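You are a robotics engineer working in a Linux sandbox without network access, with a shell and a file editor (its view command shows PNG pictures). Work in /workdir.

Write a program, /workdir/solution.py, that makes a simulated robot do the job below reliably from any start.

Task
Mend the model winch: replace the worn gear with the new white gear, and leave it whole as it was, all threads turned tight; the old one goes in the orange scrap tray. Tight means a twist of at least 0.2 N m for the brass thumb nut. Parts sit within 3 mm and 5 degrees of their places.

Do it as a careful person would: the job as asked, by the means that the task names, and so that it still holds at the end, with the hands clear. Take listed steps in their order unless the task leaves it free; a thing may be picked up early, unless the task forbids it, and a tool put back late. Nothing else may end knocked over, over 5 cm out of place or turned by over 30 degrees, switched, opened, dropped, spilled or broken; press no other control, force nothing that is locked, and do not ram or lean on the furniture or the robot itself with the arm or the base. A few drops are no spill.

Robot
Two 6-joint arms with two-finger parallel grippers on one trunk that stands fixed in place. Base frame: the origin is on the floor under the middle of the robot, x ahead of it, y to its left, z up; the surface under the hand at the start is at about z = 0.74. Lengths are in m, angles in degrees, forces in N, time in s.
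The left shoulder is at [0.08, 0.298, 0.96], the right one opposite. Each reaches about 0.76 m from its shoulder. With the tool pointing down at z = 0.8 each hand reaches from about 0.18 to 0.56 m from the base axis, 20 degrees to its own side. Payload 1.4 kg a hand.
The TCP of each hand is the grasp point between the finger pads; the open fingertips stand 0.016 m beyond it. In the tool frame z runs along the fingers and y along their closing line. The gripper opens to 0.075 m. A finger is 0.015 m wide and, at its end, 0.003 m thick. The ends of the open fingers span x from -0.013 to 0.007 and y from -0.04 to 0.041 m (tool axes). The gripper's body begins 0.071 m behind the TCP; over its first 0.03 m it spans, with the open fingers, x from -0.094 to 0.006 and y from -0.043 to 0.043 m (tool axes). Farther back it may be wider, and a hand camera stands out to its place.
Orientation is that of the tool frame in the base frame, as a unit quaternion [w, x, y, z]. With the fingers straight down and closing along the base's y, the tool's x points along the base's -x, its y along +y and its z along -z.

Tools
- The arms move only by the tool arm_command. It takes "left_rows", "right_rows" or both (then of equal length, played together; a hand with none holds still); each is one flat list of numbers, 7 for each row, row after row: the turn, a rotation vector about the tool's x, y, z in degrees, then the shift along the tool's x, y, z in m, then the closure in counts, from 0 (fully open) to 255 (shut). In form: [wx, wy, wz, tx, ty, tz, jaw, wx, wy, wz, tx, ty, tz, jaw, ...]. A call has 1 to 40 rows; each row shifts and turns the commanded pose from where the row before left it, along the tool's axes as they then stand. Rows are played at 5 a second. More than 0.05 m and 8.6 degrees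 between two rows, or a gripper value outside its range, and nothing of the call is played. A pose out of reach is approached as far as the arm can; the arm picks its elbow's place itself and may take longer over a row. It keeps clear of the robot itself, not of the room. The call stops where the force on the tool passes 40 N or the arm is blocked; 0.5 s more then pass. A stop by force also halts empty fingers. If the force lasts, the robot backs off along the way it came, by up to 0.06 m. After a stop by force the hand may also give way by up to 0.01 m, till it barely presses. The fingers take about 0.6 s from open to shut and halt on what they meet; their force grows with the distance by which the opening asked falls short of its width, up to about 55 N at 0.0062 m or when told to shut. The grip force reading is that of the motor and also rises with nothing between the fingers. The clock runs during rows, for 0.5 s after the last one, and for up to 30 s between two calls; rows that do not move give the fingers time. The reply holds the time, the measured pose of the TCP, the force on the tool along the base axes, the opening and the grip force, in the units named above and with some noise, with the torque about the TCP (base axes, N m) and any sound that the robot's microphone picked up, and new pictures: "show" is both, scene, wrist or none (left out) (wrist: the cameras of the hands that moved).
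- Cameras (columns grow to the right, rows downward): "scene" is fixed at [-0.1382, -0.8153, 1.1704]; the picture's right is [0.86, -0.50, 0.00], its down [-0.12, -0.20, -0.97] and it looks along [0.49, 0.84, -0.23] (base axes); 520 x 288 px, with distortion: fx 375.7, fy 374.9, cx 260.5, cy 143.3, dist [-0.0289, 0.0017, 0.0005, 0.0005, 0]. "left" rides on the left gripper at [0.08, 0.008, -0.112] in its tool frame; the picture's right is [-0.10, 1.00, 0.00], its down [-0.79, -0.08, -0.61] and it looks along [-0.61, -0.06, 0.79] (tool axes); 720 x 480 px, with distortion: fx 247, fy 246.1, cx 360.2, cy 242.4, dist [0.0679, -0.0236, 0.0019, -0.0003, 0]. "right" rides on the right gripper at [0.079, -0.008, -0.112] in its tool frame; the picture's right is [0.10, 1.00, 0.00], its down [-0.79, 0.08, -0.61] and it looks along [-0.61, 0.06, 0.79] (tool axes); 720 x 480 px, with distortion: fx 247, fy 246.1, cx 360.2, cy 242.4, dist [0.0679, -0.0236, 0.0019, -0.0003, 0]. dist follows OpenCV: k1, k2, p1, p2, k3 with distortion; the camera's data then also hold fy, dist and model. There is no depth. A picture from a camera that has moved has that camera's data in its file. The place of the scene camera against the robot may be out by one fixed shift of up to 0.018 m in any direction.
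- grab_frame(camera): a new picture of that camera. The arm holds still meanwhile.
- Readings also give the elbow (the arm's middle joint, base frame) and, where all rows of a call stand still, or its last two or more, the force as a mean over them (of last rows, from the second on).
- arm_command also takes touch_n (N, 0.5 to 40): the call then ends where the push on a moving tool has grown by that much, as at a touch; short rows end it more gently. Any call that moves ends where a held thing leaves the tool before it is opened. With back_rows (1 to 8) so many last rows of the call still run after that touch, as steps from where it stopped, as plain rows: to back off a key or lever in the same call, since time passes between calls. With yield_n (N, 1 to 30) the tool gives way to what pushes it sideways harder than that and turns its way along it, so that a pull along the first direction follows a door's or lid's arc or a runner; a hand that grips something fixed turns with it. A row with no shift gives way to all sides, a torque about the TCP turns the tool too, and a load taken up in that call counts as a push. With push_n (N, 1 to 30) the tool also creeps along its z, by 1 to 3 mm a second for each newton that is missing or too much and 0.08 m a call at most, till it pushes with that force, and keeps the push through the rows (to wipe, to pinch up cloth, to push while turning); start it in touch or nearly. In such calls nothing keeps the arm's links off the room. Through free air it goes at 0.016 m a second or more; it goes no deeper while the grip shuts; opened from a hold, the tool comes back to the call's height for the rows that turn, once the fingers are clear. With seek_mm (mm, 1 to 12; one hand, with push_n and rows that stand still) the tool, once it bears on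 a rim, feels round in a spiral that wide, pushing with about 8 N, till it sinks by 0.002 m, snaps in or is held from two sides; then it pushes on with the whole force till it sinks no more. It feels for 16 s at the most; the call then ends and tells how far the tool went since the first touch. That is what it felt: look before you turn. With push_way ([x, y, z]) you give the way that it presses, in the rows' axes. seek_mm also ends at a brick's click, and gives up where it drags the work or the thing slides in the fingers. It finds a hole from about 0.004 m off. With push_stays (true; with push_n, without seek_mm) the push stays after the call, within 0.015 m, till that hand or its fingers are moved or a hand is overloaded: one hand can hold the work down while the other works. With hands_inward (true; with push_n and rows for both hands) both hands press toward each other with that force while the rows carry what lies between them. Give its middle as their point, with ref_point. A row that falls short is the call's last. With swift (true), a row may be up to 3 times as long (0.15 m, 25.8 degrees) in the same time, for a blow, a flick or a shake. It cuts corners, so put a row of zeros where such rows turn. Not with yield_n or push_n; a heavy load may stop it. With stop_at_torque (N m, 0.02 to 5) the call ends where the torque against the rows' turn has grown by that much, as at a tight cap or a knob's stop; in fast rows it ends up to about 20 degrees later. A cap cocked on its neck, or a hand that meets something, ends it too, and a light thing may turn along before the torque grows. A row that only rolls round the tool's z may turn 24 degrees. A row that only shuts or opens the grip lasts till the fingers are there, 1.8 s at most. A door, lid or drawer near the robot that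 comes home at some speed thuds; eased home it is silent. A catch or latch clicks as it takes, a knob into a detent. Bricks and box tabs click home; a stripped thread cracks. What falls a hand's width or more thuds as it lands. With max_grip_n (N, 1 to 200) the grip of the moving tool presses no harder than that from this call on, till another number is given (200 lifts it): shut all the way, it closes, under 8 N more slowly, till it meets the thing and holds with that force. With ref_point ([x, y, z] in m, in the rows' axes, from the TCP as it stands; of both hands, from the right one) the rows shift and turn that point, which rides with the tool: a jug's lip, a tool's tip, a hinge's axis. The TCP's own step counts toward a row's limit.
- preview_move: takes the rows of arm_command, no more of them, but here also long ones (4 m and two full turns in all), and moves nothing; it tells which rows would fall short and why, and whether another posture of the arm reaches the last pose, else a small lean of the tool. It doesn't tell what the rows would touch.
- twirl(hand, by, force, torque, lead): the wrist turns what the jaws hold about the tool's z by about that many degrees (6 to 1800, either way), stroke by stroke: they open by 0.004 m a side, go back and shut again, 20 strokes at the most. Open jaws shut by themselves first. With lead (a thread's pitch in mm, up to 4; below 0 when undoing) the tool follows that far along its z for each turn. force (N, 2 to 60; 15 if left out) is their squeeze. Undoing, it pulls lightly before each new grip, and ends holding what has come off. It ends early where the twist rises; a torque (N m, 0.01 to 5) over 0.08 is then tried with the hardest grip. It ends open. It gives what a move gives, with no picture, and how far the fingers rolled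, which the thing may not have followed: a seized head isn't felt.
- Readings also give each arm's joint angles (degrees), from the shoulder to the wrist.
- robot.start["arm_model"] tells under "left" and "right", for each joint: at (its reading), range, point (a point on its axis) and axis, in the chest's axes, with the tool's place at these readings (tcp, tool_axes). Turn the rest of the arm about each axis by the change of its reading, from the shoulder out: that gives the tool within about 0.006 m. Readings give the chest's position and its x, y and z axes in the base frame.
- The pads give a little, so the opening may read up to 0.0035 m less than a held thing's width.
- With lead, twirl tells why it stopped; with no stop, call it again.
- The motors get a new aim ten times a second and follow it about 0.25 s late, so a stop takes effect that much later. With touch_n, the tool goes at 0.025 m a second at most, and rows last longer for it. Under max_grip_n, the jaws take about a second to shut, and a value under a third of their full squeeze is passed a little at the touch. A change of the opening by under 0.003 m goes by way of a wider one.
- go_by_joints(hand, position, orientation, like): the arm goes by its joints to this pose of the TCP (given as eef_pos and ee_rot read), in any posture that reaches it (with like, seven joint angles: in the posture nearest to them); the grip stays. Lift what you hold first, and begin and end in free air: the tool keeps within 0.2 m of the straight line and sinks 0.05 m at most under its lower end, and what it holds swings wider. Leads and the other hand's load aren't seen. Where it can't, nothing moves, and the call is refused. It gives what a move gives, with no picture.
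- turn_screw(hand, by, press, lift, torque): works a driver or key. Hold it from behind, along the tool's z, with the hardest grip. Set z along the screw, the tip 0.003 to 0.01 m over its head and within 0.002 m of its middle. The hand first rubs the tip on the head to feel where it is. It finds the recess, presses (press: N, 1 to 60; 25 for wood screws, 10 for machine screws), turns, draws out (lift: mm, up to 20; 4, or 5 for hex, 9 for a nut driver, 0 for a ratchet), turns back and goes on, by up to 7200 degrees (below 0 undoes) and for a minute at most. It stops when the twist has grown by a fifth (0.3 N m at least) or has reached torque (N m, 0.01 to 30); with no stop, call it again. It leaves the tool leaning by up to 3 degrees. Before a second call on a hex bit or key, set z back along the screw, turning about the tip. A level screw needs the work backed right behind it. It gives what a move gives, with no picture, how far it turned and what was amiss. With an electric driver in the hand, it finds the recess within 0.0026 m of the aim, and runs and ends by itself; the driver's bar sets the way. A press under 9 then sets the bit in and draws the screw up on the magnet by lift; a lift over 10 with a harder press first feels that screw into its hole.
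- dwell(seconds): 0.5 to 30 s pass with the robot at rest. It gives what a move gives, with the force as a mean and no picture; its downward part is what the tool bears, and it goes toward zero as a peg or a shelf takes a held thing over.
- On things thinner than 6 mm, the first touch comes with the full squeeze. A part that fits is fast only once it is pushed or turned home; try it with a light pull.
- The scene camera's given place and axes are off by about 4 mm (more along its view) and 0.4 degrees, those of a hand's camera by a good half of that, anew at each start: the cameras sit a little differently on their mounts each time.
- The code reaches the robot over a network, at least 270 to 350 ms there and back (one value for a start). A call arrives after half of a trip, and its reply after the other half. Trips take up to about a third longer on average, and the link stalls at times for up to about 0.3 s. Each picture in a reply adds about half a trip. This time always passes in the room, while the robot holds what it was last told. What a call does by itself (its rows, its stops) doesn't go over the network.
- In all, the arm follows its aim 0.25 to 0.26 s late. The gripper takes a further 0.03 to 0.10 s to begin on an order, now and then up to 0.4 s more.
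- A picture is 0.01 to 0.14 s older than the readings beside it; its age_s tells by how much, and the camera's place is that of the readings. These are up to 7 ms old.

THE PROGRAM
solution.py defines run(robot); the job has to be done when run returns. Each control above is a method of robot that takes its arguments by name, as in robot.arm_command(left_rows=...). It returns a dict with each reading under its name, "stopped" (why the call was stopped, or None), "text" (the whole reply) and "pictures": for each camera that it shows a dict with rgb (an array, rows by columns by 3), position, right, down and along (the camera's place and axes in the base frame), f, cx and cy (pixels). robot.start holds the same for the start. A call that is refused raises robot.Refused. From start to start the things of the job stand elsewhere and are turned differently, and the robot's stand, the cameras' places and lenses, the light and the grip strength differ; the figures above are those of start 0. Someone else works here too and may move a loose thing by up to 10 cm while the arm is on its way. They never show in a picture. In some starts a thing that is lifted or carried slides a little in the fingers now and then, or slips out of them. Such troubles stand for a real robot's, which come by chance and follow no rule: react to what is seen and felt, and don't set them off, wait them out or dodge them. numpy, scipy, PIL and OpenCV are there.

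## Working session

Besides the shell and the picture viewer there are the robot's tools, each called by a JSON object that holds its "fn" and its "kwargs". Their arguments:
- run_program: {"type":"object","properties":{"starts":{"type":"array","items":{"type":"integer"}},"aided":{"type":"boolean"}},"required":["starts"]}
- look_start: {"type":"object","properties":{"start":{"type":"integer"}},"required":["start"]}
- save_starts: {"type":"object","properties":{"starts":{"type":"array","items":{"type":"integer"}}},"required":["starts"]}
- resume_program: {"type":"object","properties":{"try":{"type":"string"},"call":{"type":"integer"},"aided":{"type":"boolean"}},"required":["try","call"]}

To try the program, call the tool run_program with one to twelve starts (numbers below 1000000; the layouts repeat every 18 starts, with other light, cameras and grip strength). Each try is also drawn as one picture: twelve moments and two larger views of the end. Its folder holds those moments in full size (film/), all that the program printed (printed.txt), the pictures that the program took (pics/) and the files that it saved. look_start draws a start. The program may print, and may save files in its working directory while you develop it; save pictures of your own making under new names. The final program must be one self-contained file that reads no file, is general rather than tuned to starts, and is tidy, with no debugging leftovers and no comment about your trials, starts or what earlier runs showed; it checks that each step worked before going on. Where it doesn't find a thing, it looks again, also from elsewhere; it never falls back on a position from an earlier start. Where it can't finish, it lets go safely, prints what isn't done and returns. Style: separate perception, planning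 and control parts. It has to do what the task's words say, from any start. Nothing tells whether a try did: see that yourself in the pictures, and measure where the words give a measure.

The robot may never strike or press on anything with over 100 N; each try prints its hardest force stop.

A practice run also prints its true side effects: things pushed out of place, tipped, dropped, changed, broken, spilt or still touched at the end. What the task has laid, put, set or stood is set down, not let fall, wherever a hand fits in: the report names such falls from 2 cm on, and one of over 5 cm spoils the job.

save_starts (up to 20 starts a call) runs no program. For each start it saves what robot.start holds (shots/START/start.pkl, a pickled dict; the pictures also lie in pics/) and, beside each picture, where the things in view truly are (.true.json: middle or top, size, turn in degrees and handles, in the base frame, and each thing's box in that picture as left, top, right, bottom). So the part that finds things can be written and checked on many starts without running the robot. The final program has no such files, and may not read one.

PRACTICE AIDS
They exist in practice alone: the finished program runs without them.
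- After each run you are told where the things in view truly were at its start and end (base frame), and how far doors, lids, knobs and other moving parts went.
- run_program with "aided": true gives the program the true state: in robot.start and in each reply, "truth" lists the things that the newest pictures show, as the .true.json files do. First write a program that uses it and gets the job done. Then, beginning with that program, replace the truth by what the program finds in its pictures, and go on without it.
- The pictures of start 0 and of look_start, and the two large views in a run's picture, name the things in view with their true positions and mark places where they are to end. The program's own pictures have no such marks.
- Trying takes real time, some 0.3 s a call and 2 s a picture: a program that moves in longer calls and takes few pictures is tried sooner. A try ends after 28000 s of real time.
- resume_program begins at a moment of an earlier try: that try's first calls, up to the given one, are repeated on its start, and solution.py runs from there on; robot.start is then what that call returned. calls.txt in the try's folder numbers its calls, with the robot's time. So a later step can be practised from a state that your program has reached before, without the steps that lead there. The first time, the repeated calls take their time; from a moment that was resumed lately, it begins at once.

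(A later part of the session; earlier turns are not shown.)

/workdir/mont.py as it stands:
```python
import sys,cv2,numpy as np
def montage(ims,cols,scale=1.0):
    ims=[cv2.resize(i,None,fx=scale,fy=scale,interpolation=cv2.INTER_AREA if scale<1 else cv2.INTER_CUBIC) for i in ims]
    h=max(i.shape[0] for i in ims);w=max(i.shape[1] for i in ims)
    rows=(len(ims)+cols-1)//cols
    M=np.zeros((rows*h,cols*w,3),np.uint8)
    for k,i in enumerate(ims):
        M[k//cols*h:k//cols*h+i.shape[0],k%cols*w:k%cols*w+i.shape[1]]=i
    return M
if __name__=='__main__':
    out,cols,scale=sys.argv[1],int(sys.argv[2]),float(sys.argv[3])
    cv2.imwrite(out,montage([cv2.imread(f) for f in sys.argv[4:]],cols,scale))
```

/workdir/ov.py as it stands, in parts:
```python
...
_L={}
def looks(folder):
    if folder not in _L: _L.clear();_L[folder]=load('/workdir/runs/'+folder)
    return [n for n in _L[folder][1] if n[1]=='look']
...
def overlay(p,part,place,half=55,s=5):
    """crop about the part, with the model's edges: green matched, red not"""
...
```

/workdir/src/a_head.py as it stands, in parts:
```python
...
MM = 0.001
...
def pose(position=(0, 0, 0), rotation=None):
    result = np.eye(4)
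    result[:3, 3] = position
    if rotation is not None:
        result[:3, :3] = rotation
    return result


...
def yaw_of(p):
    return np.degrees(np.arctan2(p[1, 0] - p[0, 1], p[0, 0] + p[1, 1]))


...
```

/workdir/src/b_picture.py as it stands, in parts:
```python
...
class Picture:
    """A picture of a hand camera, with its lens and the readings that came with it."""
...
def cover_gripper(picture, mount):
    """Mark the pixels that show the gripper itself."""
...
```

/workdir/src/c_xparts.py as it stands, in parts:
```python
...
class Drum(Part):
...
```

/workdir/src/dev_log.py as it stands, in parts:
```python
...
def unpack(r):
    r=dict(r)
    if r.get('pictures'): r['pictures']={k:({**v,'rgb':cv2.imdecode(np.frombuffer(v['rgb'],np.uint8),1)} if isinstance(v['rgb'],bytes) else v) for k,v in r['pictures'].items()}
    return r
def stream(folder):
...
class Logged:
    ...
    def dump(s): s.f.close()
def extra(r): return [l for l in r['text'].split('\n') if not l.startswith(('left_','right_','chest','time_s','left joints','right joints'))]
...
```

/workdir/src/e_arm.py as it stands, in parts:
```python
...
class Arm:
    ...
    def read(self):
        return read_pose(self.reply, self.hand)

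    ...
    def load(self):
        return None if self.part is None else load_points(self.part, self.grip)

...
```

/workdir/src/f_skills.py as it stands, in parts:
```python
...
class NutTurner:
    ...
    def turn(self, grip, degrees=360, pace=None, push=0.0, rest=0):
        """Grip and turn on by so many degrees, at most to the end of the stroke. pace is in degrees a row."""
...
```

```bash
cd /workdir; cat > /tmp/a.py <<'E'
exec(open('/workdir/ov.py').read())
log,notes=load('/workdir/runs/020_start30')
for i in range(403,411):
    n,k,r=log[i]; rows=np.array(k.get('left_rows',[])).reshape(-1,7)
    print(i,n,r.get('time_s'),len(rows),rows[:,:6].sum(0)*[1,1,1,1e3,1e3,1e3],{a:b for a,b in k.items() if 'rows' not in a},r.get('left_eef_pos'),r.get('left_finger_gap'),r.get('stopped'),extra(r))
del log,notes
for F in sorted(glob.glob('runs/020_*')):
    for e in stream('/workdir/'+F):
        if e[0]=='call' and e[1]!='start':
            x=[l for l in extra(e[3]) if l.strip() and 'picture' not in l and l!='taken']
            if x: print(F,e[3].get('time_s'),x)
E
python3 /tmp/a.py | cut -c1-260; python3 - <<'E'
import re,glob,numpy as np
N=r'(-?[\d.]+)'
for f in sorted(glob.glob('runs/020_*/trace.txt')):
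    last={};prev=None
    for l in open(f):
        m=re.search(r'(\w+)( g)? +\(%s %s %s\) y\S+ t(\S+) true\(%s %s %s y\S+ t(\d+)'%((N,)*6),l)
        if not m: continue
        e=np.array(list(map(float,m.groups()[2:5])));t=np.array(list(map(float,m.groups()[6:9])))
        if 'measure' in l:
            if m[1] in last and np.linalg.norm(e-last[m[1]])>8 and 'True' in l: print(f[9:-10],'MOVED',last[m[1]],l.strip()[:110])
            if 'True' in l and np.linalg.norm(e-t)>6: print(f[9:-10],'WRONG',l.strip()[:110])
            last[m[1]]=e
        else:
            last.pop(m[1],None)
            tool=np.array(list(map(float,re.search(r'look \w \(%s %s %s'%(N,N,N),l).groups())))
            d=np.linalg.norm(tool-e)
            if prev and prev[0]==m[1] and abs(d-prev[1])>1.5 and int(l.split()[0])-prev[2]<6: print(f[9:-10],'SLID %.1f->%.1f'%(prev[1],d),l.split()[0],l[l.index('jump'):].strip())
            if np.linalg.norm(e-t)>5 or abs(float(m[6])-int(m[10]))>4: print(f[9:-10],'HELDWRONG',l.split()[0],l[l.index('jump'):].strip())
            prev=m[1],d,int(l.split()[0])
E
```

```text
403 arm_command 742.1 1 [0. 0. 0. 0. 0. 0.] {'max_grip_n': 30} [0.3467, 0.2613, 0.7724] 0.0244 None []
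404 arm_command 743.3 2 [ 0.07 -0.09  0.08  0.39  0.04  2.05] {'show': 'wrist'} [0.347, 0.2616, 0.7723] 0.0244 None []
405 arm_command 745.0 3 [  0.1    0.04   0.     0.9    0.34 -16.88] {} [0.3447, 0.2616, 0.7833] 0.0244 None []
406 grab_frame None 0 [0. 0. 0. 0. 0. 0.] {'camera': 'left'} None None None ['taken']
407 arm_command 748.4 7 [  0.14  -0.09  -0.21   5.73   2.33 -82.89] {} [0.3478, 0.2621, 0.8668] 0.0 stopped in row 7 (left hand): the held thing left the tool; the commanded pose is now the measured one ['stopped in row 7 (left hand): the held thing left the t
408 arm_command 749.8 3 [0. 0. 0. 0. 0. 0.] {} [0.3478, 0.2621, 0.8669] 0.0 None []
409 arm_command 751.0 1 [0. 0. 0. 0. 0. 0.] {} [0.3478, 0.2622, 0.8669] 0.0188 None []
410 arm_command 752.1 1 [-0.02 -0.13  0.1   0.17  1.07 -2.44] {} [0.3478, 0.2624, 0.8674] 0.0188 None []
runs/020_start19 478.2 ['stopped in row 30 (left hand): the held thing left the tool; the commanded pose is now the measured one']
runs/020_start19 525.0 ['stopped in row 30 (left hand): the held thing left the tool; the commanded pose is now the measured one']
runs/020_start19 550.4 ['stopped in row 30 (left hand): the held thing left the tool; the commanded pose is now the measured one']
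runs/020_start30 748.4 ['stopped in row 7 (left hand): the held thing left the tool; the commanded pose is now the measured one']
start20 SLID 21.7->19.4 84 jump 0.7mm 0.2d first  (-37.5 129.7 2.0) y20.1 t0.5 true(-36 129 2 y64 t1) 35/52 47/51 47/51
start21 SLID 26.1->24.2 216 jump 0.7mm 0.2d drum (-0.5 -12.9 80.5) y-0.2 t2.2 true(-1 -16 77 y-91 t0) 48/60 58/60 61/63
start21 SLID 16.6->19.7 351 jump 1.5mm 0.3d bearin (-3.0 -1.0 97.7) y-0.1 t0.6 true(-3 -2 96 y-90 t1) 63/96 63/96 63/96
start22 SLID 27.8->30.0 431 jump 0.9mm 0.1d drum (-0.5 -16.7 66.8) y40.3 t0.6 true(0 -17 67 y-91 t0) 54/100 59/98 66/101
start22 SLID 30.0->27.5 432 jump 0.6mm 0.1d drum (-0.3 -13.3 27.1) y40.3 t0.9 true(0 -17 27 y-90 t1) 40/100 46/98 53/102
start24 MOVED [-57.  130.3   0. ] 339 686s  = measure True first  (-131.8 -113.6 0.0) y-0.0 t0.0 true(-132 -114 0 y150 t0) 67/69
start24 MOVED [ -82.6 -111.9    0. ] 471 933s   = measure True second (-57.5 130.1 0.0) y-0.0 t0.0 true(-57 129 0 y71 t0) 76/80
start25 SLID 20.4->22.4 87 jump 0.9mm 0.2d first  (0.5 62.4 92.9) y0.4 t0.1 true(0 62 94 y-143 t1) 43/52 43/52 43/52
start25 WRONG 361 725s  = measure True scrap  (-86.8 -188.1 0.0) y27.1 t0.0 true(-89 -182 0 y-153 t0) 23/49
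start25 MOVED [ -86.8 -188.1    0. ] 368 740s  = measure True scrap  (-90.9 -180.1 0.0) y26.8 t0.0 true(-89 -182 0 y-153 t0) 38/64
start25 MOVED [-33.7 129.2   0. ] 443 869s  = measure True first  (57.9 146.6 0.0) y0.0 t0.0 true(58 146 0 y9 t0) 71/81
start27 WRONG 4 15s  = measure True scrap  (56.8 -141.1 0.0) y0.9 t0.0 true(48 -145 0 y-179 t0) 47/64
start27 MOVED [  56.8 -141.1    0. ] 211 469s  = measure True scrap  (48.2 -148.3 0.0) y-1.9 t0.0 true(48 -145 0 y-179 t0) 16/38
start27 MOVED [-125.9 -163.2    0. ] 337 689s   = measure True drum (-41.4 -215.6 0.0) y2.2 t0.0 true(-42 -215 1 y-50 t0) 86/110
start27 WRONG 339 693s  = measure True worn g (43.3 -145.4 4.0) y71.9 t0.0 true(37 -146 4 y-18 t0) 69/100
start27 WRONG 339 693s  = measure True scrap  (55.6 -143.9 0.0) y1.0 t0.0 true(48 -145 0 y-179 t0) 62/64
start27 SLID 24.9->27.6 367 jump 0.3mm 0.1d drum (1.4 -17.3 71.9) y14.6 t0.5 true(1 -17 72 y-82 t2) 65/104 72/99 76/99
start28 MOVED [-57.9 130.6   0. ] 364 727s  = measure True first  (33.1 121.1 0.0) y-0.0 t0.0 true(33 120 0 y-44 t0) 76/81
start32 SLID 21.7->18.8 226 jump 0.4mm 0.3d second (-133.8 -117.0 25.6) y-19.9 t0.3 true(-132 -119 25 y176 t0) 38/54 49/52 49/52
start33 SLID 18.1->21.1 239 jump 3.4mm 0.7d bearin (-114.2 5.1 51.6) y-0.1 t0.3 true(-114 5 52 y-90 t1) 73/95 72/95 70/95
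start33 MOVED [  14.6 -204.3    0. ] 295 596s  = measure True scrap  (23.7 -200.4 0.0) y89.7 t0.0 true(15 -200 0 y-90 t0) 23/50
start33 WRONG 295 596s  = measure True scrap  (23.7 -200.4 0.0) y89.7 t0.0 true(15 -200 0 y-90 t0) 23/50
start33 WRONG 296 598s  = measure True scrap  (27.6 -200.8 0.0) y89.9 t0.0 true(15 -200 0 y-90 t0) 28/52
start33 WRONG 299 602s  = measure True scrap  (24.2 -200.5 0.0) y89.8 t0.0 true(15 -200 0 y-90 t0) 25/51
start33 HELDWRONG 356 jump 2.2mm 0.6d drum (-3.6 -18.6 102.5) y26.8 t0.8 true(-2 -22 99 y-95 t1) 57/70 71/73 70/72
start33 HELDWRONG 359 jump 0.3mm 0.3d drum (-1.5 -15.5 82.8) y27.1 t0.3 true(0 -19 79 y-95 t1) 64/70 70/74 69/72
start33 HELDWRONG 360 jump 0.2mm 0.1d drum (-0.7 -16.6 80.6) y27.1 t0.1 true(0 -21 77 y-95 t1) 62/71 68/72 70/73
start33 HELDWRONG 361 jump 0.2mm 0.1d drum (-0.6 -16.5 79.9) y27.1 t0.1 true(1 -21 76 y-95 t1) 64/71 71/74 71/73
start33 HELDWRONG 362 jump 0.1mm 0.1d drum (-0.3 -16.6 79.8) y27.1 t0.1 true(1 -21 76 y-95 t1) 64/71 69/72 70/72
start33 HELDWRONG 363 jump 1.1mm 0.1d drum (0.2 -16.6 78.4) y26.8 t0.1 true(1 -21 74 y-95 t1) 65/70 70/73 71/73
start33 HELDWRONG 364 jump 1.0mm 0.1d drum (-0.0 -16.3 75.9) y26.8 t0.1 true(1 -20 72 y-95 t1) 65/70 71/74 72/74
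start33 HELDWRONG 365 jump 0.7mm 0.1d drum (0.0 -16.2 75.9) y27.1 t0.2 true(1 -20 72 y-95 t1) 63/71 71/74 72/74
start33 HELDWRONG 366 jump 0.1mm 0.1d drum (0.1 -16.1 75.9) y27.1 t0.4 true(1 -20 72 y-95 t1) 62/71 72/74 72/74
start33 HELDWRONG 367 jump 0.4mm 0.2d drum (0.1 -16.1 75.8) y27.1 t0.4 true(1 -20 72 y-95 t1) 64/70 72/74 72/74
start33 HELDWRONG 368 jump 0.9mm 0.1d drum (0.2 -16.1 75.9) y27.1 t0.3 true(1 -20 72 y-95 t1) 63/70 72/74 72/74
start33 HELDWRONG 369 jump 0.8mm 0.2d drum (0.2 -16.1 75.9) y27.1 t0.3 true(1 -20 72 y-95 t1) 62/71 70/73 71/74
start33 HELDWRONG 370 jump 0.4mm 0.1d drum (0.2 -16.0 75.9) y27.1 t0.3 true(1 -20 72 y-95 t1) 64/71 71/74 71/74
start33 HELDWRONG 371 jump 0.2mm 0.1d drum (0.3 -16.1 75.8) y27.0 t0.1 true(1 -20 72 y-95 t1) 61/71 71/74 71/74
start33 HELDWRONG 372 jump 0.2mm 0.0d drum (0.3 -16.1 75.8) y27.0 t0.1 true(1 -20 72 y-95 t1) 61/71 71/74 71/74
start33 HELDWRONG 373 jump 0.6mm 0.1d drum (0.3 -16.1 75.8) y27.0 t0.1 true(1 -20 72 y-95 t1) 63/71 72/73 72/73
start33 HELDWRONG 374 jump 0.4mm 0.0d drum (0.3 -16.1 75.8) y27.0 t0.1 true(1 -20 72 y-95 t1) 64/70 70/73 71/74
start33 HELDWRONG 375 jump 1.5mm 0.2d drum (0.3 -16.0 75.8) y26.7 t0.3 true(1 -20 72 y-95 t1) 66/71 71/74 71/74
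start33 HELDWRONG 376 jump 0.8mm 0.2d drum (-0.7 -15.7 75.8) y26.9 t0.4 true(0 -20 72 y-95 t1) 63/71 71/74 71/74
start33 SLID 23.5->28.0 377 jump 0.2mm 0.2d drum (-1.0 -17.9 72.0) y32.7 t0.3 true(0 -18 72 y-96 t1) 67/75 70/75 73/76
```

```bash
cd /workdir; awk '$1>=335 && $1<=360' runs/020_start33/trace.txt | cut -c1-220 | grep  "drum"; awk '$1>=204 && $1<=222' runs/020_start21/trace.txt | cut -c1-220 | grep  "drum"; cat > /tmp/c.py <<'E'
exec(open('/workdir/ov.py').read())
import pickle
TN={'first thumb nut':'brass thumb nut','second thumb nut':'brass thumb nut','drum':'winch drum','scrap tray':'orange scrap tray'}
out=[]
for F in sorted(glob.glob('runs/020_*')):
    F=F[5:];ns=looks(F);log=_L[F][0]
    O=[np.array([t['centre'][0]+.04,t['centre'][1],.753]) for r in log[:60] for t in r[2].get('truth') or [] if t['name']=='winch repair board' and 'centre' in t][0]
    seen=set()
    for n in ns:
        if n[0] in seen: continue
        seen.add(n[0]);tool=n[2]
        for name in ('drum','white gear','worn gear'):
            pl,m=n[5][name]
            if pl is None or np.linalg.norm((pl-tool)[:3,3])>.075: continue
            if m and name!='drum' and n[5]['drum'][1]: continue
            if m and n[5]['bearing bar'][1]: continue
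            r=log[n[0]][2];T=[t for t in r.get('truth') or [] if t['name']==TN.get(name,name) and 'centre' in t]
            if not T: continue
            rr={**next(log[i][2] for i in range(n[0],-1,-1) if 'left_ee_rot' in log[i][2]),**r}
            out.append(dict(F=F,n=n,reply=rr,name=name,centre=np.array(T[0]['centre'])-O,yaw=T[0]['yaw'],tilt=T[0]['tilt'],held=n[7]==name,mounted=m))
pickle.dump(out,open('/tmp/cal.pkl','wb'));print(len(out))
E
python3 /tmp/c.py; ls -la /tmp/cal.pkl
```

```text
336 673s STEP 8 fit drum
336 673s take drum
338 679s  = measure True drum (-134.4 -123.7 0.0) y60.9 t0.0 true(-133 -123 1 y-40 t0) 76/89
341 682s  = measure True drum (-134.5 -123.1 0.0) y60.9 t0.0 true(-133 -123 1 y-40 t0) 81/93
348 690s  = measure True drum (-134.2 -122.8 0.0) y61.2 t0.0 true(-133 -123 1 y-40 t0) 92/106
350 694s  = measure True drum (-132.9 -122.3 0.0) y66.9 t0.0 true(-131 -123 1 y-40 t1) 64/73
353 697s  look l (-136.0 -120.1 36.6) y-39 t8 gap 46.7 F[0.4, 0.2, -0.4] M-0.01 fit 90/107  jump 0.6mm 0.2d drum (-133.8 -121.9 12.2) y66.8 t0.3 true(-132 -123 13 y-40 t1) 69/73 70/73 71/74
353 697s thread drum
356 703s   look l (-4.1 -15.6 125.8) y-86 t8 gap 46.0 F[-1.1, -0.3, 0.1] M-0.01 fit 195/218  jump 2.2mm 0.6d drum (-3.6 -18.6 102.5) y26.8 t0.8 true(-2 -22 99 y-95 t1) 57/70 71/73 70/72
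359 706s  look l (-1.8 -12.3 106.1) y-85 t9 gap 46.0 F[-0.8, 0.2, 0.6] M0.03 fit 183/216  jump 0.3mm 0.3d drum (-1.5 -15.5 82.8) y27.1 t0.3 true(0 -19 79 y-95 t1) 64/70 70/74 69/72
360 709s   look l (-0.9 -13.4 103.8) y-85 t9 gap 46.0 F[-0.8, 0.5, -0.8] M0.04 fit 185/213  jump 0.2mm 0.1d drum (-0.7 -16.6 80.6) y27.1 t0.1 true(0 -21 77 y-95 t1) 62/71 68/72 70/73
207 423s  = measure True drum (-0.8 -15.7 25.2) y-0.0 t0.0 true(-1 -16 25 y-90 t0) 54/68
210 427s  = measure True drum (-0.7 -15.6 25.1) y0.0 t0.0 true(-1 -16 25 y-90 t0) 67/80
212 431s  = measure True drum (-0.7 -15.6 24.8) y0.1 t0.0 true(0 -16 25 y-91 t0) 36/46
213 433s  look l (-0.8 -14.4 57.1) y-90 t0 gap 46.2 F[-0.8, 0.0, -0.5] M0.01 fit 167/201  jump 1.0mm 0.1d drum (-0.9 -15.6 31.0) y0.1 t0.3 true(-1 -16 31 y-91 t0) 53/60 55/59 62/62
216 437s  look l (-0.7 -14.9 104.6) y-90 t0 gap 46.2 F[-0.1, -0.5, -0.3] M0.01 fit 191/224  jump 0.7mm 0.2d drum (-0.5 -12.9 80.5) y-0.2 t2.2 true(-1 -16 77 y-91 t0) 48/60 58/60 61/63
216 437s set_down drum
218 445s   look l (-126.6 131.1 73.9) y-0 t2 gap 46.2 F[0.3, -0.1, -1.6] M0.00 fit 95/127  jump 1.8mm 0.4d drum (-127.9 131.0 49.8) y89.7 t0.7 true(-124 130 48 y-1 t2) 59/63 60/63 60/62
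221 448s  look l (-124.6 132.4 49.0) y0 t3 gap 46.2 F[-0.5, 0.5, 0.1] M0.01 fit 76/100  jump 1.3mm 0.3d drum (-125.7 132.5 24.9) y90.4 t0.1 true(-122 132 24 y-1 t3) 58/63 62/63 61/62
221 448s  look l (-124.6 132.4 49.0) y0 t3 gap 46.2 F[-0.5, 0.5, 0.1] M0.01 fit 78/100  jump 0.1mm 0.0d drum (-125.7 132.4 24.9) y90.4 t0.1 true(-122 132 24 y-1 t3) 58/63 62/63 61/62
222 452s   look l (-124.0 132.7 26.2) y-0 t3 gap 46.2 F[0.8, -0.3, 4.1] M0.00 fit 77/92  jump 0.8mm 0.5d drum (-124.8 132.9 2.1) y89.7 t0.7 true(-122 133 1 y-1 t3) 47/63 49/63 50/63
761
-rw-r--r-- 1 agent agent 333680843 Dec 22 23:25 /tmp/cal.pkl
```

```bash
cd /workdir; cat > /tmp/d.py <<'E'
exec(open('/workdir/ov.py').read())
import pickle
D=[d for d in pickle.load(open('/tmp/cal.pkl','rb')) if d['name']=='drum' and d['tilt']<=1]
def P(d):
    n=d['n'];p=Picture(unpack(d['reply']),n[4]);p.camera=n[2]@n[3];cover_gripper(p,n[3]);p.n=n[0];return p
ims=[]
sel=[d for d in D if (d['F'],d['n'][0]) in [('020_start33',356),('020_start33',360),('020_start21',216),('020_start21',207),('020_start33',348),('020_start22',431)]]
for d in sel:
    p=P(d);pl=pose(d['centre']-21*MM*Z,turn(Z,yaw_of(d['n'][5]['drum'][0])))
    ims.append(overlay(p,Drum('drum'),pl,62,4))
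cv2.imwrite('v/a.png',montage(ims,3,1))
E
python3 /tmp/d.py
```

```text
(no output)
```

View /workdir/v/a.png

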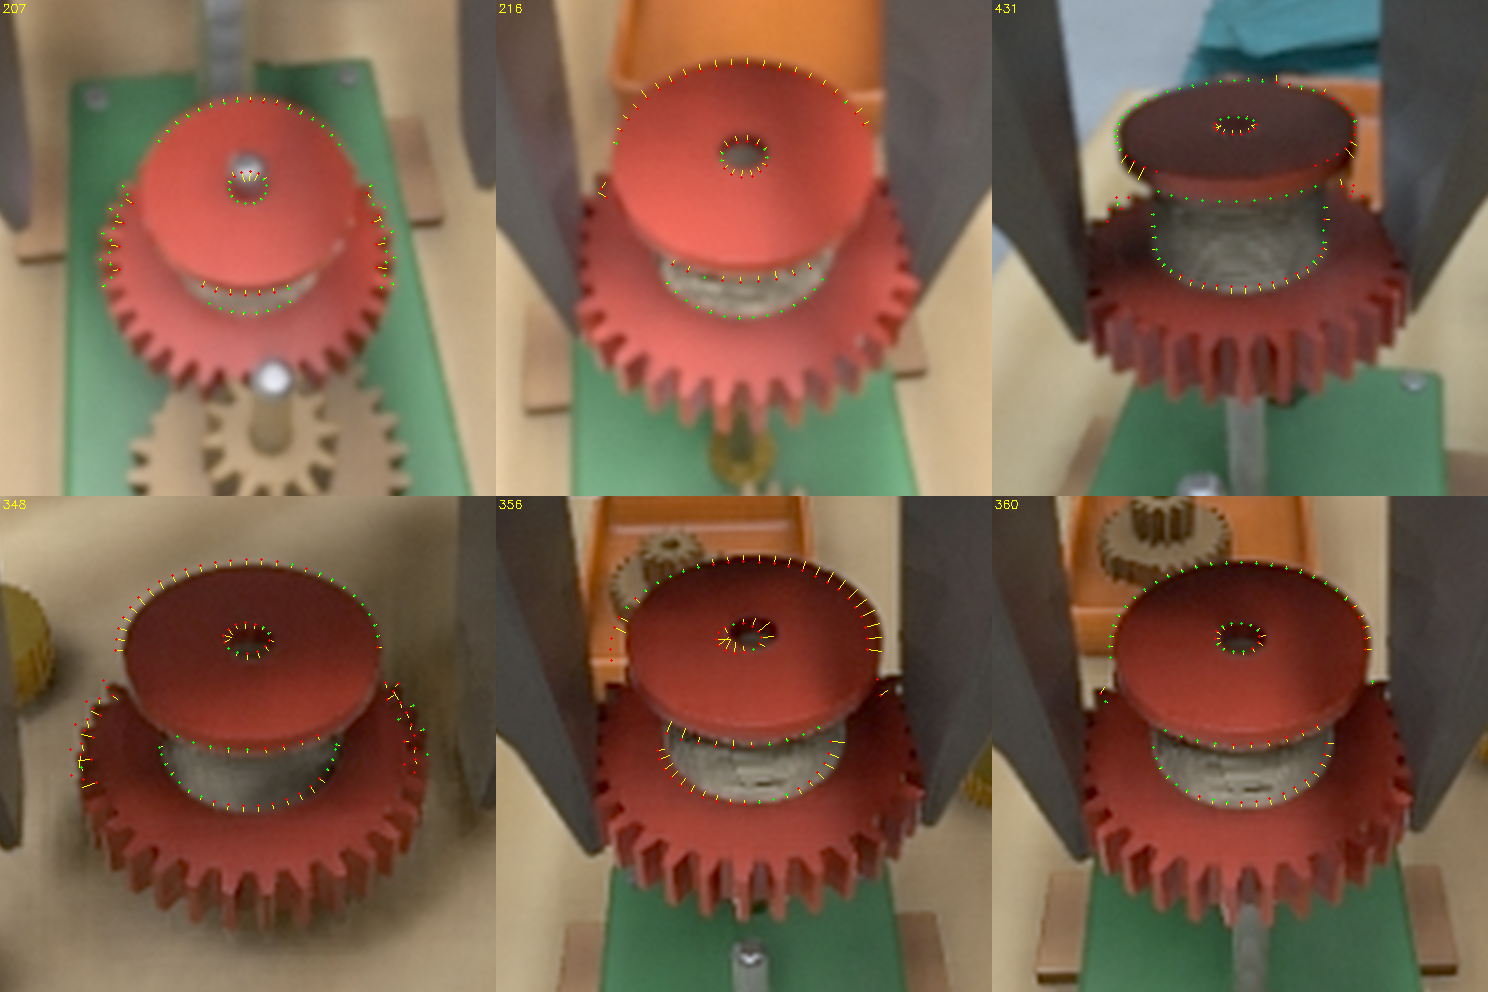

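```bash
cd /workdir && wc -l src/*.py && cat mk.sh && cat src/g_job.py
```

```text
  113 src/a_head.py
  325 src/b_picture.py
  106 src/c_winch.py
  308 src/c_xparts.py
  254 src/d_plan.py
   45 src/dev_log.py
   94 src/dev_trace.py
  200 src/e_arm.py
  332 src/f_skills.py
  135 src/g_job.py
 1912 total
#!/bin/bash
cd /workdir/src; cat [a-g]_*.py ${1:+dev_log.py $@} > ../solution.py
# ======================================================================================
# The job
# ======================================================================================

ATTEMPTS = 4
LIGHT_GRIP, HARD_GRIP = 18, 60
# As read from the motors, whose friction adds up to 0.1 N m to the nut's own twist.
SNUG_TWIST, TIGHT_TWIST = 0.14, 0.34


def move_aside(worker, part):
    worker.set_down(worker.take(part, free_places(worker.scene, part)), lambda: free_places(worker.scene, part))


def lay_aside(worker, part):
    if part.mounted:
        move_aside(worker, part)


def unscrew(worker, nut):
    """Ease the nut loose with a hard grip, then spin it until it stands on top of its thread, and a little on."""
    turner = NutTurner(worker, nut, 1)
    turner.wind_back()
    needed = np.inf
    while turner.turns < needed:
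        if turner.turns > 12:
            raise Trouble(f"the {nut.name} does not rise")
        if turner.rise < 0.8 * MM:
            turner.turn(HARD_GRIP, 45, pace=4)
        turner.turn(CARRY_GRIP)
        turner.wind_back()
        if needed == np.inf and nut.seen and turner.rise > THREAD_LENGTH - 2 * MM:
            needed = turner.turns + (THREAD_LENGTH - turner.rise) / THREAD_PITCH + 0.7
    turner.leave()


def take_off_nut(worker, nut):
    if nut.mounted:
        unscrew(worker, nut)
    lay_aside(worker, nut)


def scrap(worker, gear):
    scene = worker.scene
    if gear.mounted or not scene.in_tray(gear.place):
        worker.set_down(worker.take(gear, tray_places(scene)), lambda: tray_places(scene), scene.tray)
    if not scene.in_tray(gear.place):
        raise Trouble(f"the {gear.name} missed the tray")


def check_scrap(worker, gear):
    worker.find(worker.scene.tray)
    worker.find(gear)
    scrap(worker, gear)


def fit(worker, part):
    scene = worker.scene
    if not scene.seated(part):
        if plan_grip(worker.arms, scene, part, [scene.seat(part)], EASY_TILTS) is None:
            move_aside(worker, part)
        worker.thread(worker.take(part, [scene.seat(part)]))


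def tighten(turner):
    """Turn in small steps with a hard grip until two readings in a row show enough twist. Gives the last."""
    most, twists = turner.turns + 2, [0.0, 0.0]
    while min(twists[-2:]) < TIGHT_TWIST:
        if turner.turns > most:
            raise Trouble(f"the {turner.nut.name} does not get tight")
        if turner.room < 1:
            turner.wind_back()
        turner.turn(HARD_GRIP, 14 if twists[-1] < SNUG_TWIST else 4, pace=7, rest=2)
        twists.append(turner.arm.twist())
    return twists[-1]


def screw_down(worker, nut):
    """Spin the nut down with a light grip until it nearly bears on the bar, then tighten it."""
    turner = NutTurner(worker, nut, -1)
    turner.wind_back()
    while turner.rise > 0.8 * MM and turner.turns < THREAD_LENGTH / THREAD_PITCH + 1:
        turner.turn(LIGHT_GRIP, push=2 * MM)
        turner.wind_back()
    twist = tighten(turner)
    turner.leave()
    if turner.rise > 1.5 * MM:
        raise Trouble(f"the {nut.name} binds before it is down")
    print(f"The {nut.name} is down and tight, at a twist of {twist:.2f} N m.")


def put_on_nut(worker, nut):
    fit(worker, nut)
    screw_down(worker, nut)


def steps_of(scene):
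    return [("find the {}", Worker.find, scene.white), ("find the {}", Worker.find, scene.tray),
            *(("take off the {}", take_off_nut, nut) for nut in scene.nuts),
            ("lift off the {}", lay_aside, scene.bar), ("lift off the {}", lay_aside, scene.drum),
            ("put the {} in the tray", scrap, scene.worn),
            *(("fit the {}", fit, part) for part in (scene.white, scene.drum, scene.bar)),
            *(("screw the {} tight", put_on_nut, nut) for nut in scene.nuts),
            ("see that the {} is still in the tray", check_scrap, scene.worn)]


def see_through(worker, step, part):
    """Do a step. After a mishap free the hands, find what was lost and begin the step anew."""
    for attempts_left in reversed(range(ATTEMPTS)):
        try:
            for lost in [other for other in worker.scene.parts if other.lost]:
                worker.find(lost)
            return step(worker, part)
        except Trouble as trouble:
            worker.free_hands()
            if not attempts_left:
                raise
            print(f"Once more, as {trouble}.")


def run(robot):
    worker = Worker(robot)
    steps = steps_of(worker.scene)
    try:
        worker.get_bearings()
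        while steps:
            see_through(worker, *steps[0][1:])
            steps.pop(0)
        print("Done: the winch is whole, with the white gear in it, and the worn gear lies in the tray.")
    except Trouble as trouble:
        print(f"Stopped, as {trouble}. Not done:", "; ".join(words.format(part.name) for words, _, part in steps))
    for arm in worker.arms:
        if len(arm.errors.reads):
            with suppress(Trouble):
                worker.park(arm)
```

```bash
cd /workdir && cat src/f_skills.py
```

```text
# ======================================================================================
# Control: looking, carrying and fitting
# ======================================================================================

CARRY_GRIP = 30
SURPRISE = 9 * MM
PARKING = {"left": (0.2, 0.4, 1.0), "right": (0.2, -0.4, 1.0)}
LOOKOUTS = ((0.30, 0.16, 0), (0.33, 0.16, -35), (0.33, 0.22, 35))
SWEEP = np.array([(65, -30, 0), (65, 110, 0), (-60, 170, 0), (-100, 0, 0), (-60, -170, 0), (65, -150, 0),
                  (-160, -90, 0), (-160, 90, 0), (0, 270, 0), (0, -270, 0)]) * MM


class Worker:
    """Works on the scene with one arm at a time."""

    def __init__(self, robot):
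        self.scene = Scene()
        self.arms = [Arm(robot, hand) for hand in HANDS]
        self.views = {}

    def get_bearings(self):
        """Find the cameras' seats on the hands, then the board; from other places if need be."""
        for lookout in (None, *LOOKOUTS):
            board = None
            for arm, side in zip(self.arms, (1, -1)):
                if lookout is not None:
                    x, y, yaw = lookout
                    arm.play([pose((x, side * y, 1.0), turn(Z, side * yaw) @ POINTING_DOWN)], gap=FULL_GAP, rest=1)
                arm.mount, share = find_mount(arm.picture())
                picture = arm.picture()
                if share > 0.5 and self.scene.discover(picture, arm.read @ arm.mount):
                    self.learn(arm, picture)
                    board = arm.read @ inverse(arm.tool)
            if board is not None:
                for arm in self.arms:
                    if arm.hand not in self.views:
                        arm.errors.learn(arm.read, inverse(board) @ arm.read)
                return
        raise Trouble("the winch is not in sight")

    def learn(self, arm, picture):
        arm.errors.learn(arm.read, picture.camera @ inverse(arm.mount))
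        self.views[arm.hand] = picture

    def look(self, arm):
        """Learn from a picture where the hand and its load truly are. A surprise has to show twice."""
        part, last = arm.part, arm.tool
        if part is not None:
            part.place = last @ inverse(arm.grip)
        for _ in range(3):
            picture, expected = arm.picture(), arm.tool
            wrist = apply(expected, arm.chain.wrist)
            guesses = [expected] + [turned_about(expected, wrist, axis, 4) for axis in (X, -X, Y, -Y)]
            self.scene.locate(picture, [guess @ arm.mount for guess in guesses])
            tool = picture.camera @ inverse(arm.mount)
            if min(pose_distance(tool, expected), pose_distance(tool, last)) < SURPRISE:
                break
            last = tool
            arm.play([], rest=2, show=True)
        if picture.located:
            self.learn(arm, picture)
        if part is not None:
            part.place = measure_held(picture, part, tool @ inverse(arm.grip), tool)
            arm.grip = inverse(part.place) @ tool
        return picture

    def find(self, part):
        """Look for a loose part: where it was, where pictures hint at it, then all over the board and beside it."""
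        arms = [arm for arm in self.arms if arm.part is not None] or self.arms
        points = [(1, point) for point in SWEEP] + ([] if part.place is None else [(-1, part.place[:3, 3])])
        pictures, followed = list(self.views.values()), []
        while points and len(followed) < 20:
            leads = [lead[:3, 3] for picture in pictures for lead in self.scene.leads(picture, part)]
            points = sorted(points + [(2 * (off_board(lead) > 0), lead) for lead in leads], key=lambda entry: entry[0])
            point, pictures = points.pop(0)[1], []
            if all(np.linalg.norm(point - other) > 25 * MM for other in followed):
                followed.append(point)
                arm, tool = plan_view_of(arms, self.scene, point)
                if arm is not None:
                    pictures = [self.travel(arm, tool, gap=FULL_GAP if arm.part is None else None)]
                    if self.scene.sight(pictures[0], part):
                        return
        raise Trouble(f"the {part.name} is not to be found")

    def cross(self, arm, target, **how):
        """Rise clear of all things and go over them to above the target."""
        start, *way = plan_way(arm, self.scene, target)
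        if start[2, 3] > arm.tool[2, 3] + 2 * MM:
            arm.move(start, step=0.012)
            arm.settle(start, 2 * ROUGH, tries=2)
        if not arm.move(*way, **how):
            raise Trouble(f"the {arm.hand} arm was stopped on its way")

    def park(self, arm):
        if not arm.parked:
            self.cross(arm, arm.errors.true_for(pose(PARKING[arm.hand], POINTING_DOWN)))
            arm.parked = True

    def travel(self, arm, target, gap=None):
        """Go to above the target, with the other arm out of the way, and look."""
        for other in self.arms:
            if other is not arm:
                self.park(other)
        arm.parked = False
        self.cross(arm, target, gap=gap, rest=1, show=True)
        return self.look(arm)

    def align(self, arm, goal, tolerance, watch=None):
        """Bring the tool to goal(), which may change with each picture. Tells whether it is seen to be near enough."""
        if arm.goal is None or pose_distance(arm.goal, goal()) > 5 * MM:
            arm.move(goal(), step=0.012)
        for _ in range(4):
            arm.settle(goal(), tolerance)
            picture = self.look(arm)
            seen = watch is not None and self.scene.measure(picture, watch)
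            if arm.near(goal(), tolerance):
                break
        return (picture.located or seen) and arm.near(goal(), 2 * tolerance)

    def reach_for(self, part, places):
        """Bring open fingers round a part, so that it can go to one of the places. Gives the arm."""
        for _ in range(5):
            plan = plan_grip(self.arms, self.scene, part, places)
            if plan is None:
                raise Trouble(f"the {part.name} is out of reach")
            arm, stance = plan
            expected, grip = part.place, inverse(part.place) @ stance

            def at(lift):
                return lambda: raised(holding(part, part.place, grip, stance), lift)

            picture = self.travel(arm, stance, gap=opening_for(part))
            if not part.mounted and not self.scene.sight(picture, part):
                self.find(part)
            elif self.scene.review(picture, part, part.place) and np.linalg.norm((part.place - expected)[:3, 3]) < 6 * MM:
                hovering = self.align(arm, at(part.height - part.tip_height + 6 * MM), ROUGH, part)
                if hovering and (part.seen or part.mounted):
                    arm.move(at(2 * MM)(), step=0.008)
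                    if self.align(arm, at(0), FINE, part):
                        return arm
        raise Trouble(f"the fingers do not get round the {part.name}")

    def take(self, part, places):
        """Grip a part and lift it, off its pins if it is on any. Gives the arm."""
        arm = self.reach_for(part, places)
        arm.play([], gap=0, max_grip_n=CARRY_GRIP)
        if not arm.grips(part):
            raise Trouble(f"the fingers missed the {part.name}")
        arm.lean(3 * MM, rest=1, show=True)
        self.scene.measure(self.look(arm), part)
        start = arm.tool
        arm.part, arm.grip = part, inverse(part.place) @ start
        mounted, part.mounted = part.mounted, False
        if mounted:
            arm.move(raised(start, 12 * MM), step=0.004, rest=2, show=True)
            if (arm.tool - start)[2, 3] < 3 * MM if self.look(arm).located else arm.pull() > 5:
                arm.move(start, step=0.004)
                self.open_up(arm).mounted = True
                raise Trouble(f"the {part.name} does not come off")
        top = raised(start, (part.pin_top - part.place[2, 3] if mounted else 0) + 14 * MM)
        arm.move(top, step=0.006)
        arm.settle(top, 2 * ROUGH, tries=3)
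        self.look(arm)
        return arm

    def lower(self, arm, goal, wiggles):
        """Lower the held part to goal() with a light push, wiggling it if it hangs. Gives the height that it lacks."""
        arm.move(raised(goal(), -2 * MM), step=0.004, rest=1, show=True)
        for wiggle in (0, *wiggles):
            self.look(arm)
            if (arm.tool - goal())[2, 3] < 1.2 * MM:
                break
            arm.correct(goal(), down=2 * MM, wiggle=wiggle, rest=1, show=True)
        else:
            self.look(arm)
        return (arm.tool - goal())[2, 3]

    def open_up(self, arm):
        """Ease off, open the fingers and draw them up off the part. Gives the part."""
        arm.lean(0)
        here, part = arm.tool, arm.let_go()
        arm.play([], gap=opening_for(part))
        arm.move(raised(here, part.height - part.tip_height + 14 * MM), step=0.008, rest=1, show=True)
        return part

    def set_down(self, arm, places, into=None):
        """Carry the held part to one of places(), which may lie in a container, and set it down there."""
        part, scene = arm.part, self.scene
        for _ in range(5):
            _, place, stance = plan_release(arm, scene, part, arm.grip, places())
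            if stance is None:
                raise Trouble(f"no place for the {part.name} is in reach")

            def at(lift):
                return lambda: raised(holding(part, place, arm.grip, stance), lift)

            if scene.review(self.travel(arm, stance), part, place):
                if into is not None and not into.seen:
                    self.find(into)
                    continue
                self.align(arm, at(24 * MM), ROUGH)
                if scene.review(self.look(arm), part, place):
                    break
        else:
            raise Trouble(f"the place for the {part.name} does not stay clear")
        if self.lower(arm, at(0), (0, 0)) > 5 * MM:
            raise Trouble(f"the {part.name} does not get down")
        self.open_up(arm)
        part.place[2, 3] = place[2, 3]
        if not scene.measure(self.look(arm), part):
            self.find(part)

    def feel_onto_pins(self, arm, at):
        """Creep down onto the pins, steered by pictures; where the part bears on them, rub it about there."""
        part = arm.part

        def clearance():
            return apply(part.place, np.outer(part.pins, Y))[:, 2].max() - part.pin_top

        def step(down, wiggle=0.0):
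            arm.correct(at(part.place[2, 3])(), down=down, wiggle=wiggle, show=True)
            return self.look(arm)

        for _ in range(12):
            true = arm.near(at(part.place[2, 3])(), (0.7 * MM, np.inf, 1.2))
            if clearance() < (3 * MM if true else 1 * MM):
                break
            step(1.6 * MM if true or clearance() > 5 * MM else 0.3 * MM)
        for down, wiggle in np.array([(2, 0), (2, 0), (2, 0), (2, 0), (0, 1.5), (0, 2.5), (0, 3.5), (0, 4.5)]) * MM:
            picture = step(down, wiggle)
            if clearance() < -2.5 * MM:
                return True
            if wiggle and self.scene.measure(picture, part, raised(part.place, -clearance())):
                arm.grip = inverse(part.place) @ arm.tool
        return False

    def thread(self, arm):
        """Lead the held part onto its pins and down to where it comes to rest."""
        part, scene = arm.part, self.scene
        rest = scene.seat(part)[2, 3]
        stance = plan_release(arm, scene, part, arm.grip, [scene.seat(part)])[2]
        if stance is None:
            raise Trouble(f"the place of the {part.name} is out of reach")

        def at(foot):
            return lambda: holding(part, scene.seat(part, foot), arm.grip, stance)

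        self.travel(arm, stance)
        if not any(self.align(arm, at(part.pin_top + 9 * MM), ROUGH) and self.feel_onto_pins(arm, at) for _ in range(3)):
            raise Trouble(f"the {part.name} does not go onto its pins")
        if self.lower(arm, at(rest), (2 * MM, 3 * MM)) > 3 * MM:
            raise Trouble(f"the {part.name} hangs on its pins")
        self.open_up(arm)
        part.mounted, part.place = True, scene.seat(part)
        if not scene.measure(self.look(arm), part):
            part.mounted, part.lost = False, True
            self.find(part)
        if not scene.seated(part):
            raise Trouble(f"the {part.name} does not sit right")

    def free_hands(self):
        """Set down what a hand holds, at a free place or else right below it, and open the fingers."""
        for arm in self.arms:
            part = arm.part
            try:
                if part is not None:
                    self.set_down(arm, lambda: free_places(self.scene, part))
            except Trouble:
                if arm.part is not None:
                    arm.move(raised(arm.tool, TABLE - part.place[2, 3]), step=0.005, touch_n=8)
                    self.open_up(arm).lost = True
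            if arm.jaw == SHUT:
                arm.play([], gap=arm.gap + 19 * MM)


class NutTurner:
    """Turns a nut about its stud, stroke by stroke. way is 1 to undo it and -1 to do it up."""

    def __init__(self, worker, nut, way):
        plan = plan_strokes(worker.arms, nut.place)
        if plan is None:
            raise Trouble(f"the {nut.name} is out of reach")
        self.worker, self.nut, self.way = worker, nut, way
        self.arm, self.tilt, *ends = plan
        self.first, self.last = ends[::way]
        self.yaw, self.turns = self.first, 0.0
        self.pace = 14 if self.tilt == 0 else 8
        worker.travel(self.arm, self.at(self.first), gap=opening_for(nut))
        worker.align(self.arm, lambda: self.at(self.first, nut.height), ROUGH, nut)

    @property
    def rise(self):
        return self.nut.place[2, 3] - NUT_SEAT

    def at(self, yaw, lift=0.0):
        return pinch_pose(self.nut.place[:3, 3] + (self.nut.tip_height + lift) * Z, yaw, self.tilt)

    @property
    def room(self):
        """How many degrees are left of this stroke."""
        return abs(self.last - self.yaw)

    def arc(self, yaw, pace):
        return np.linspace(self.yaw, yaw, int(abs(yaw - self.yaw) / pace) + 2)[1:]

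    def wind_back(self):
        """Open the fingers, go back to the start of a stroke, and see how high the nut stands."""
        if self.yaw != self.first:
            self.arm.move(*(self.at(yaw, 4 * MM) for yaw in self.arc(self.first, 1.5 * self.pace)),
                          gap=opening_for(self.nut), swing=25, swift=True)
        self.yaw = self.first
        if not self.worker.align(self.arm, lambda: self.at(self.first), 1.5 * FINE, self.nut):
            raise Trouble(f"the fingers do not get round the {self.nut.name}")

    def turn(self, grip, degrees=360, pace=None, push=0.0, rest=0):
        """Grip and turn on by so many degrees, at most to the end of the stroke. pace is in degrees a row."""
        arm, start, pace = self.arm, self.yaw, pace or self.pace
        end = start + self.way * min(degrees, self.room)
        tools = [self.at(yaw, (yaw - start) / 360 * THREAD_PITCH - push) for yaw in self.arc(end, pace)]
        done = arm.move(*tools, gap=None if arm.jaw == SHUT else 0, max_grip_n=grip, swing=25, swift=pace > 8, rest=rest)
        if not done or not arm.grips(self.nut):
            raise Trouble(f"the fingers slid off the {self.nut.name}")
        self.yaw, self.turns = end, self.turns + abs(end - start) / 360
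        rise = np.clip(self.rise + (end - start) / 360 * THREAD_PITCH, 0, THREAD_LENGTH)
        self.nut.place = self.worker.scene.seat(self.nut, NUT_SEAT + rise)

    def leave(self):
        """Let go, draw the fingers up, and see how high the nut stands."""
        self.arm.move(self.at(self.yaw, self.nut.height + 10 * MM), gap=opening_for(self.nut), step=0.008, rest=1, show=True)
        self.worker.scene.measure(self.worker.look(self.arm), self.nut)
```

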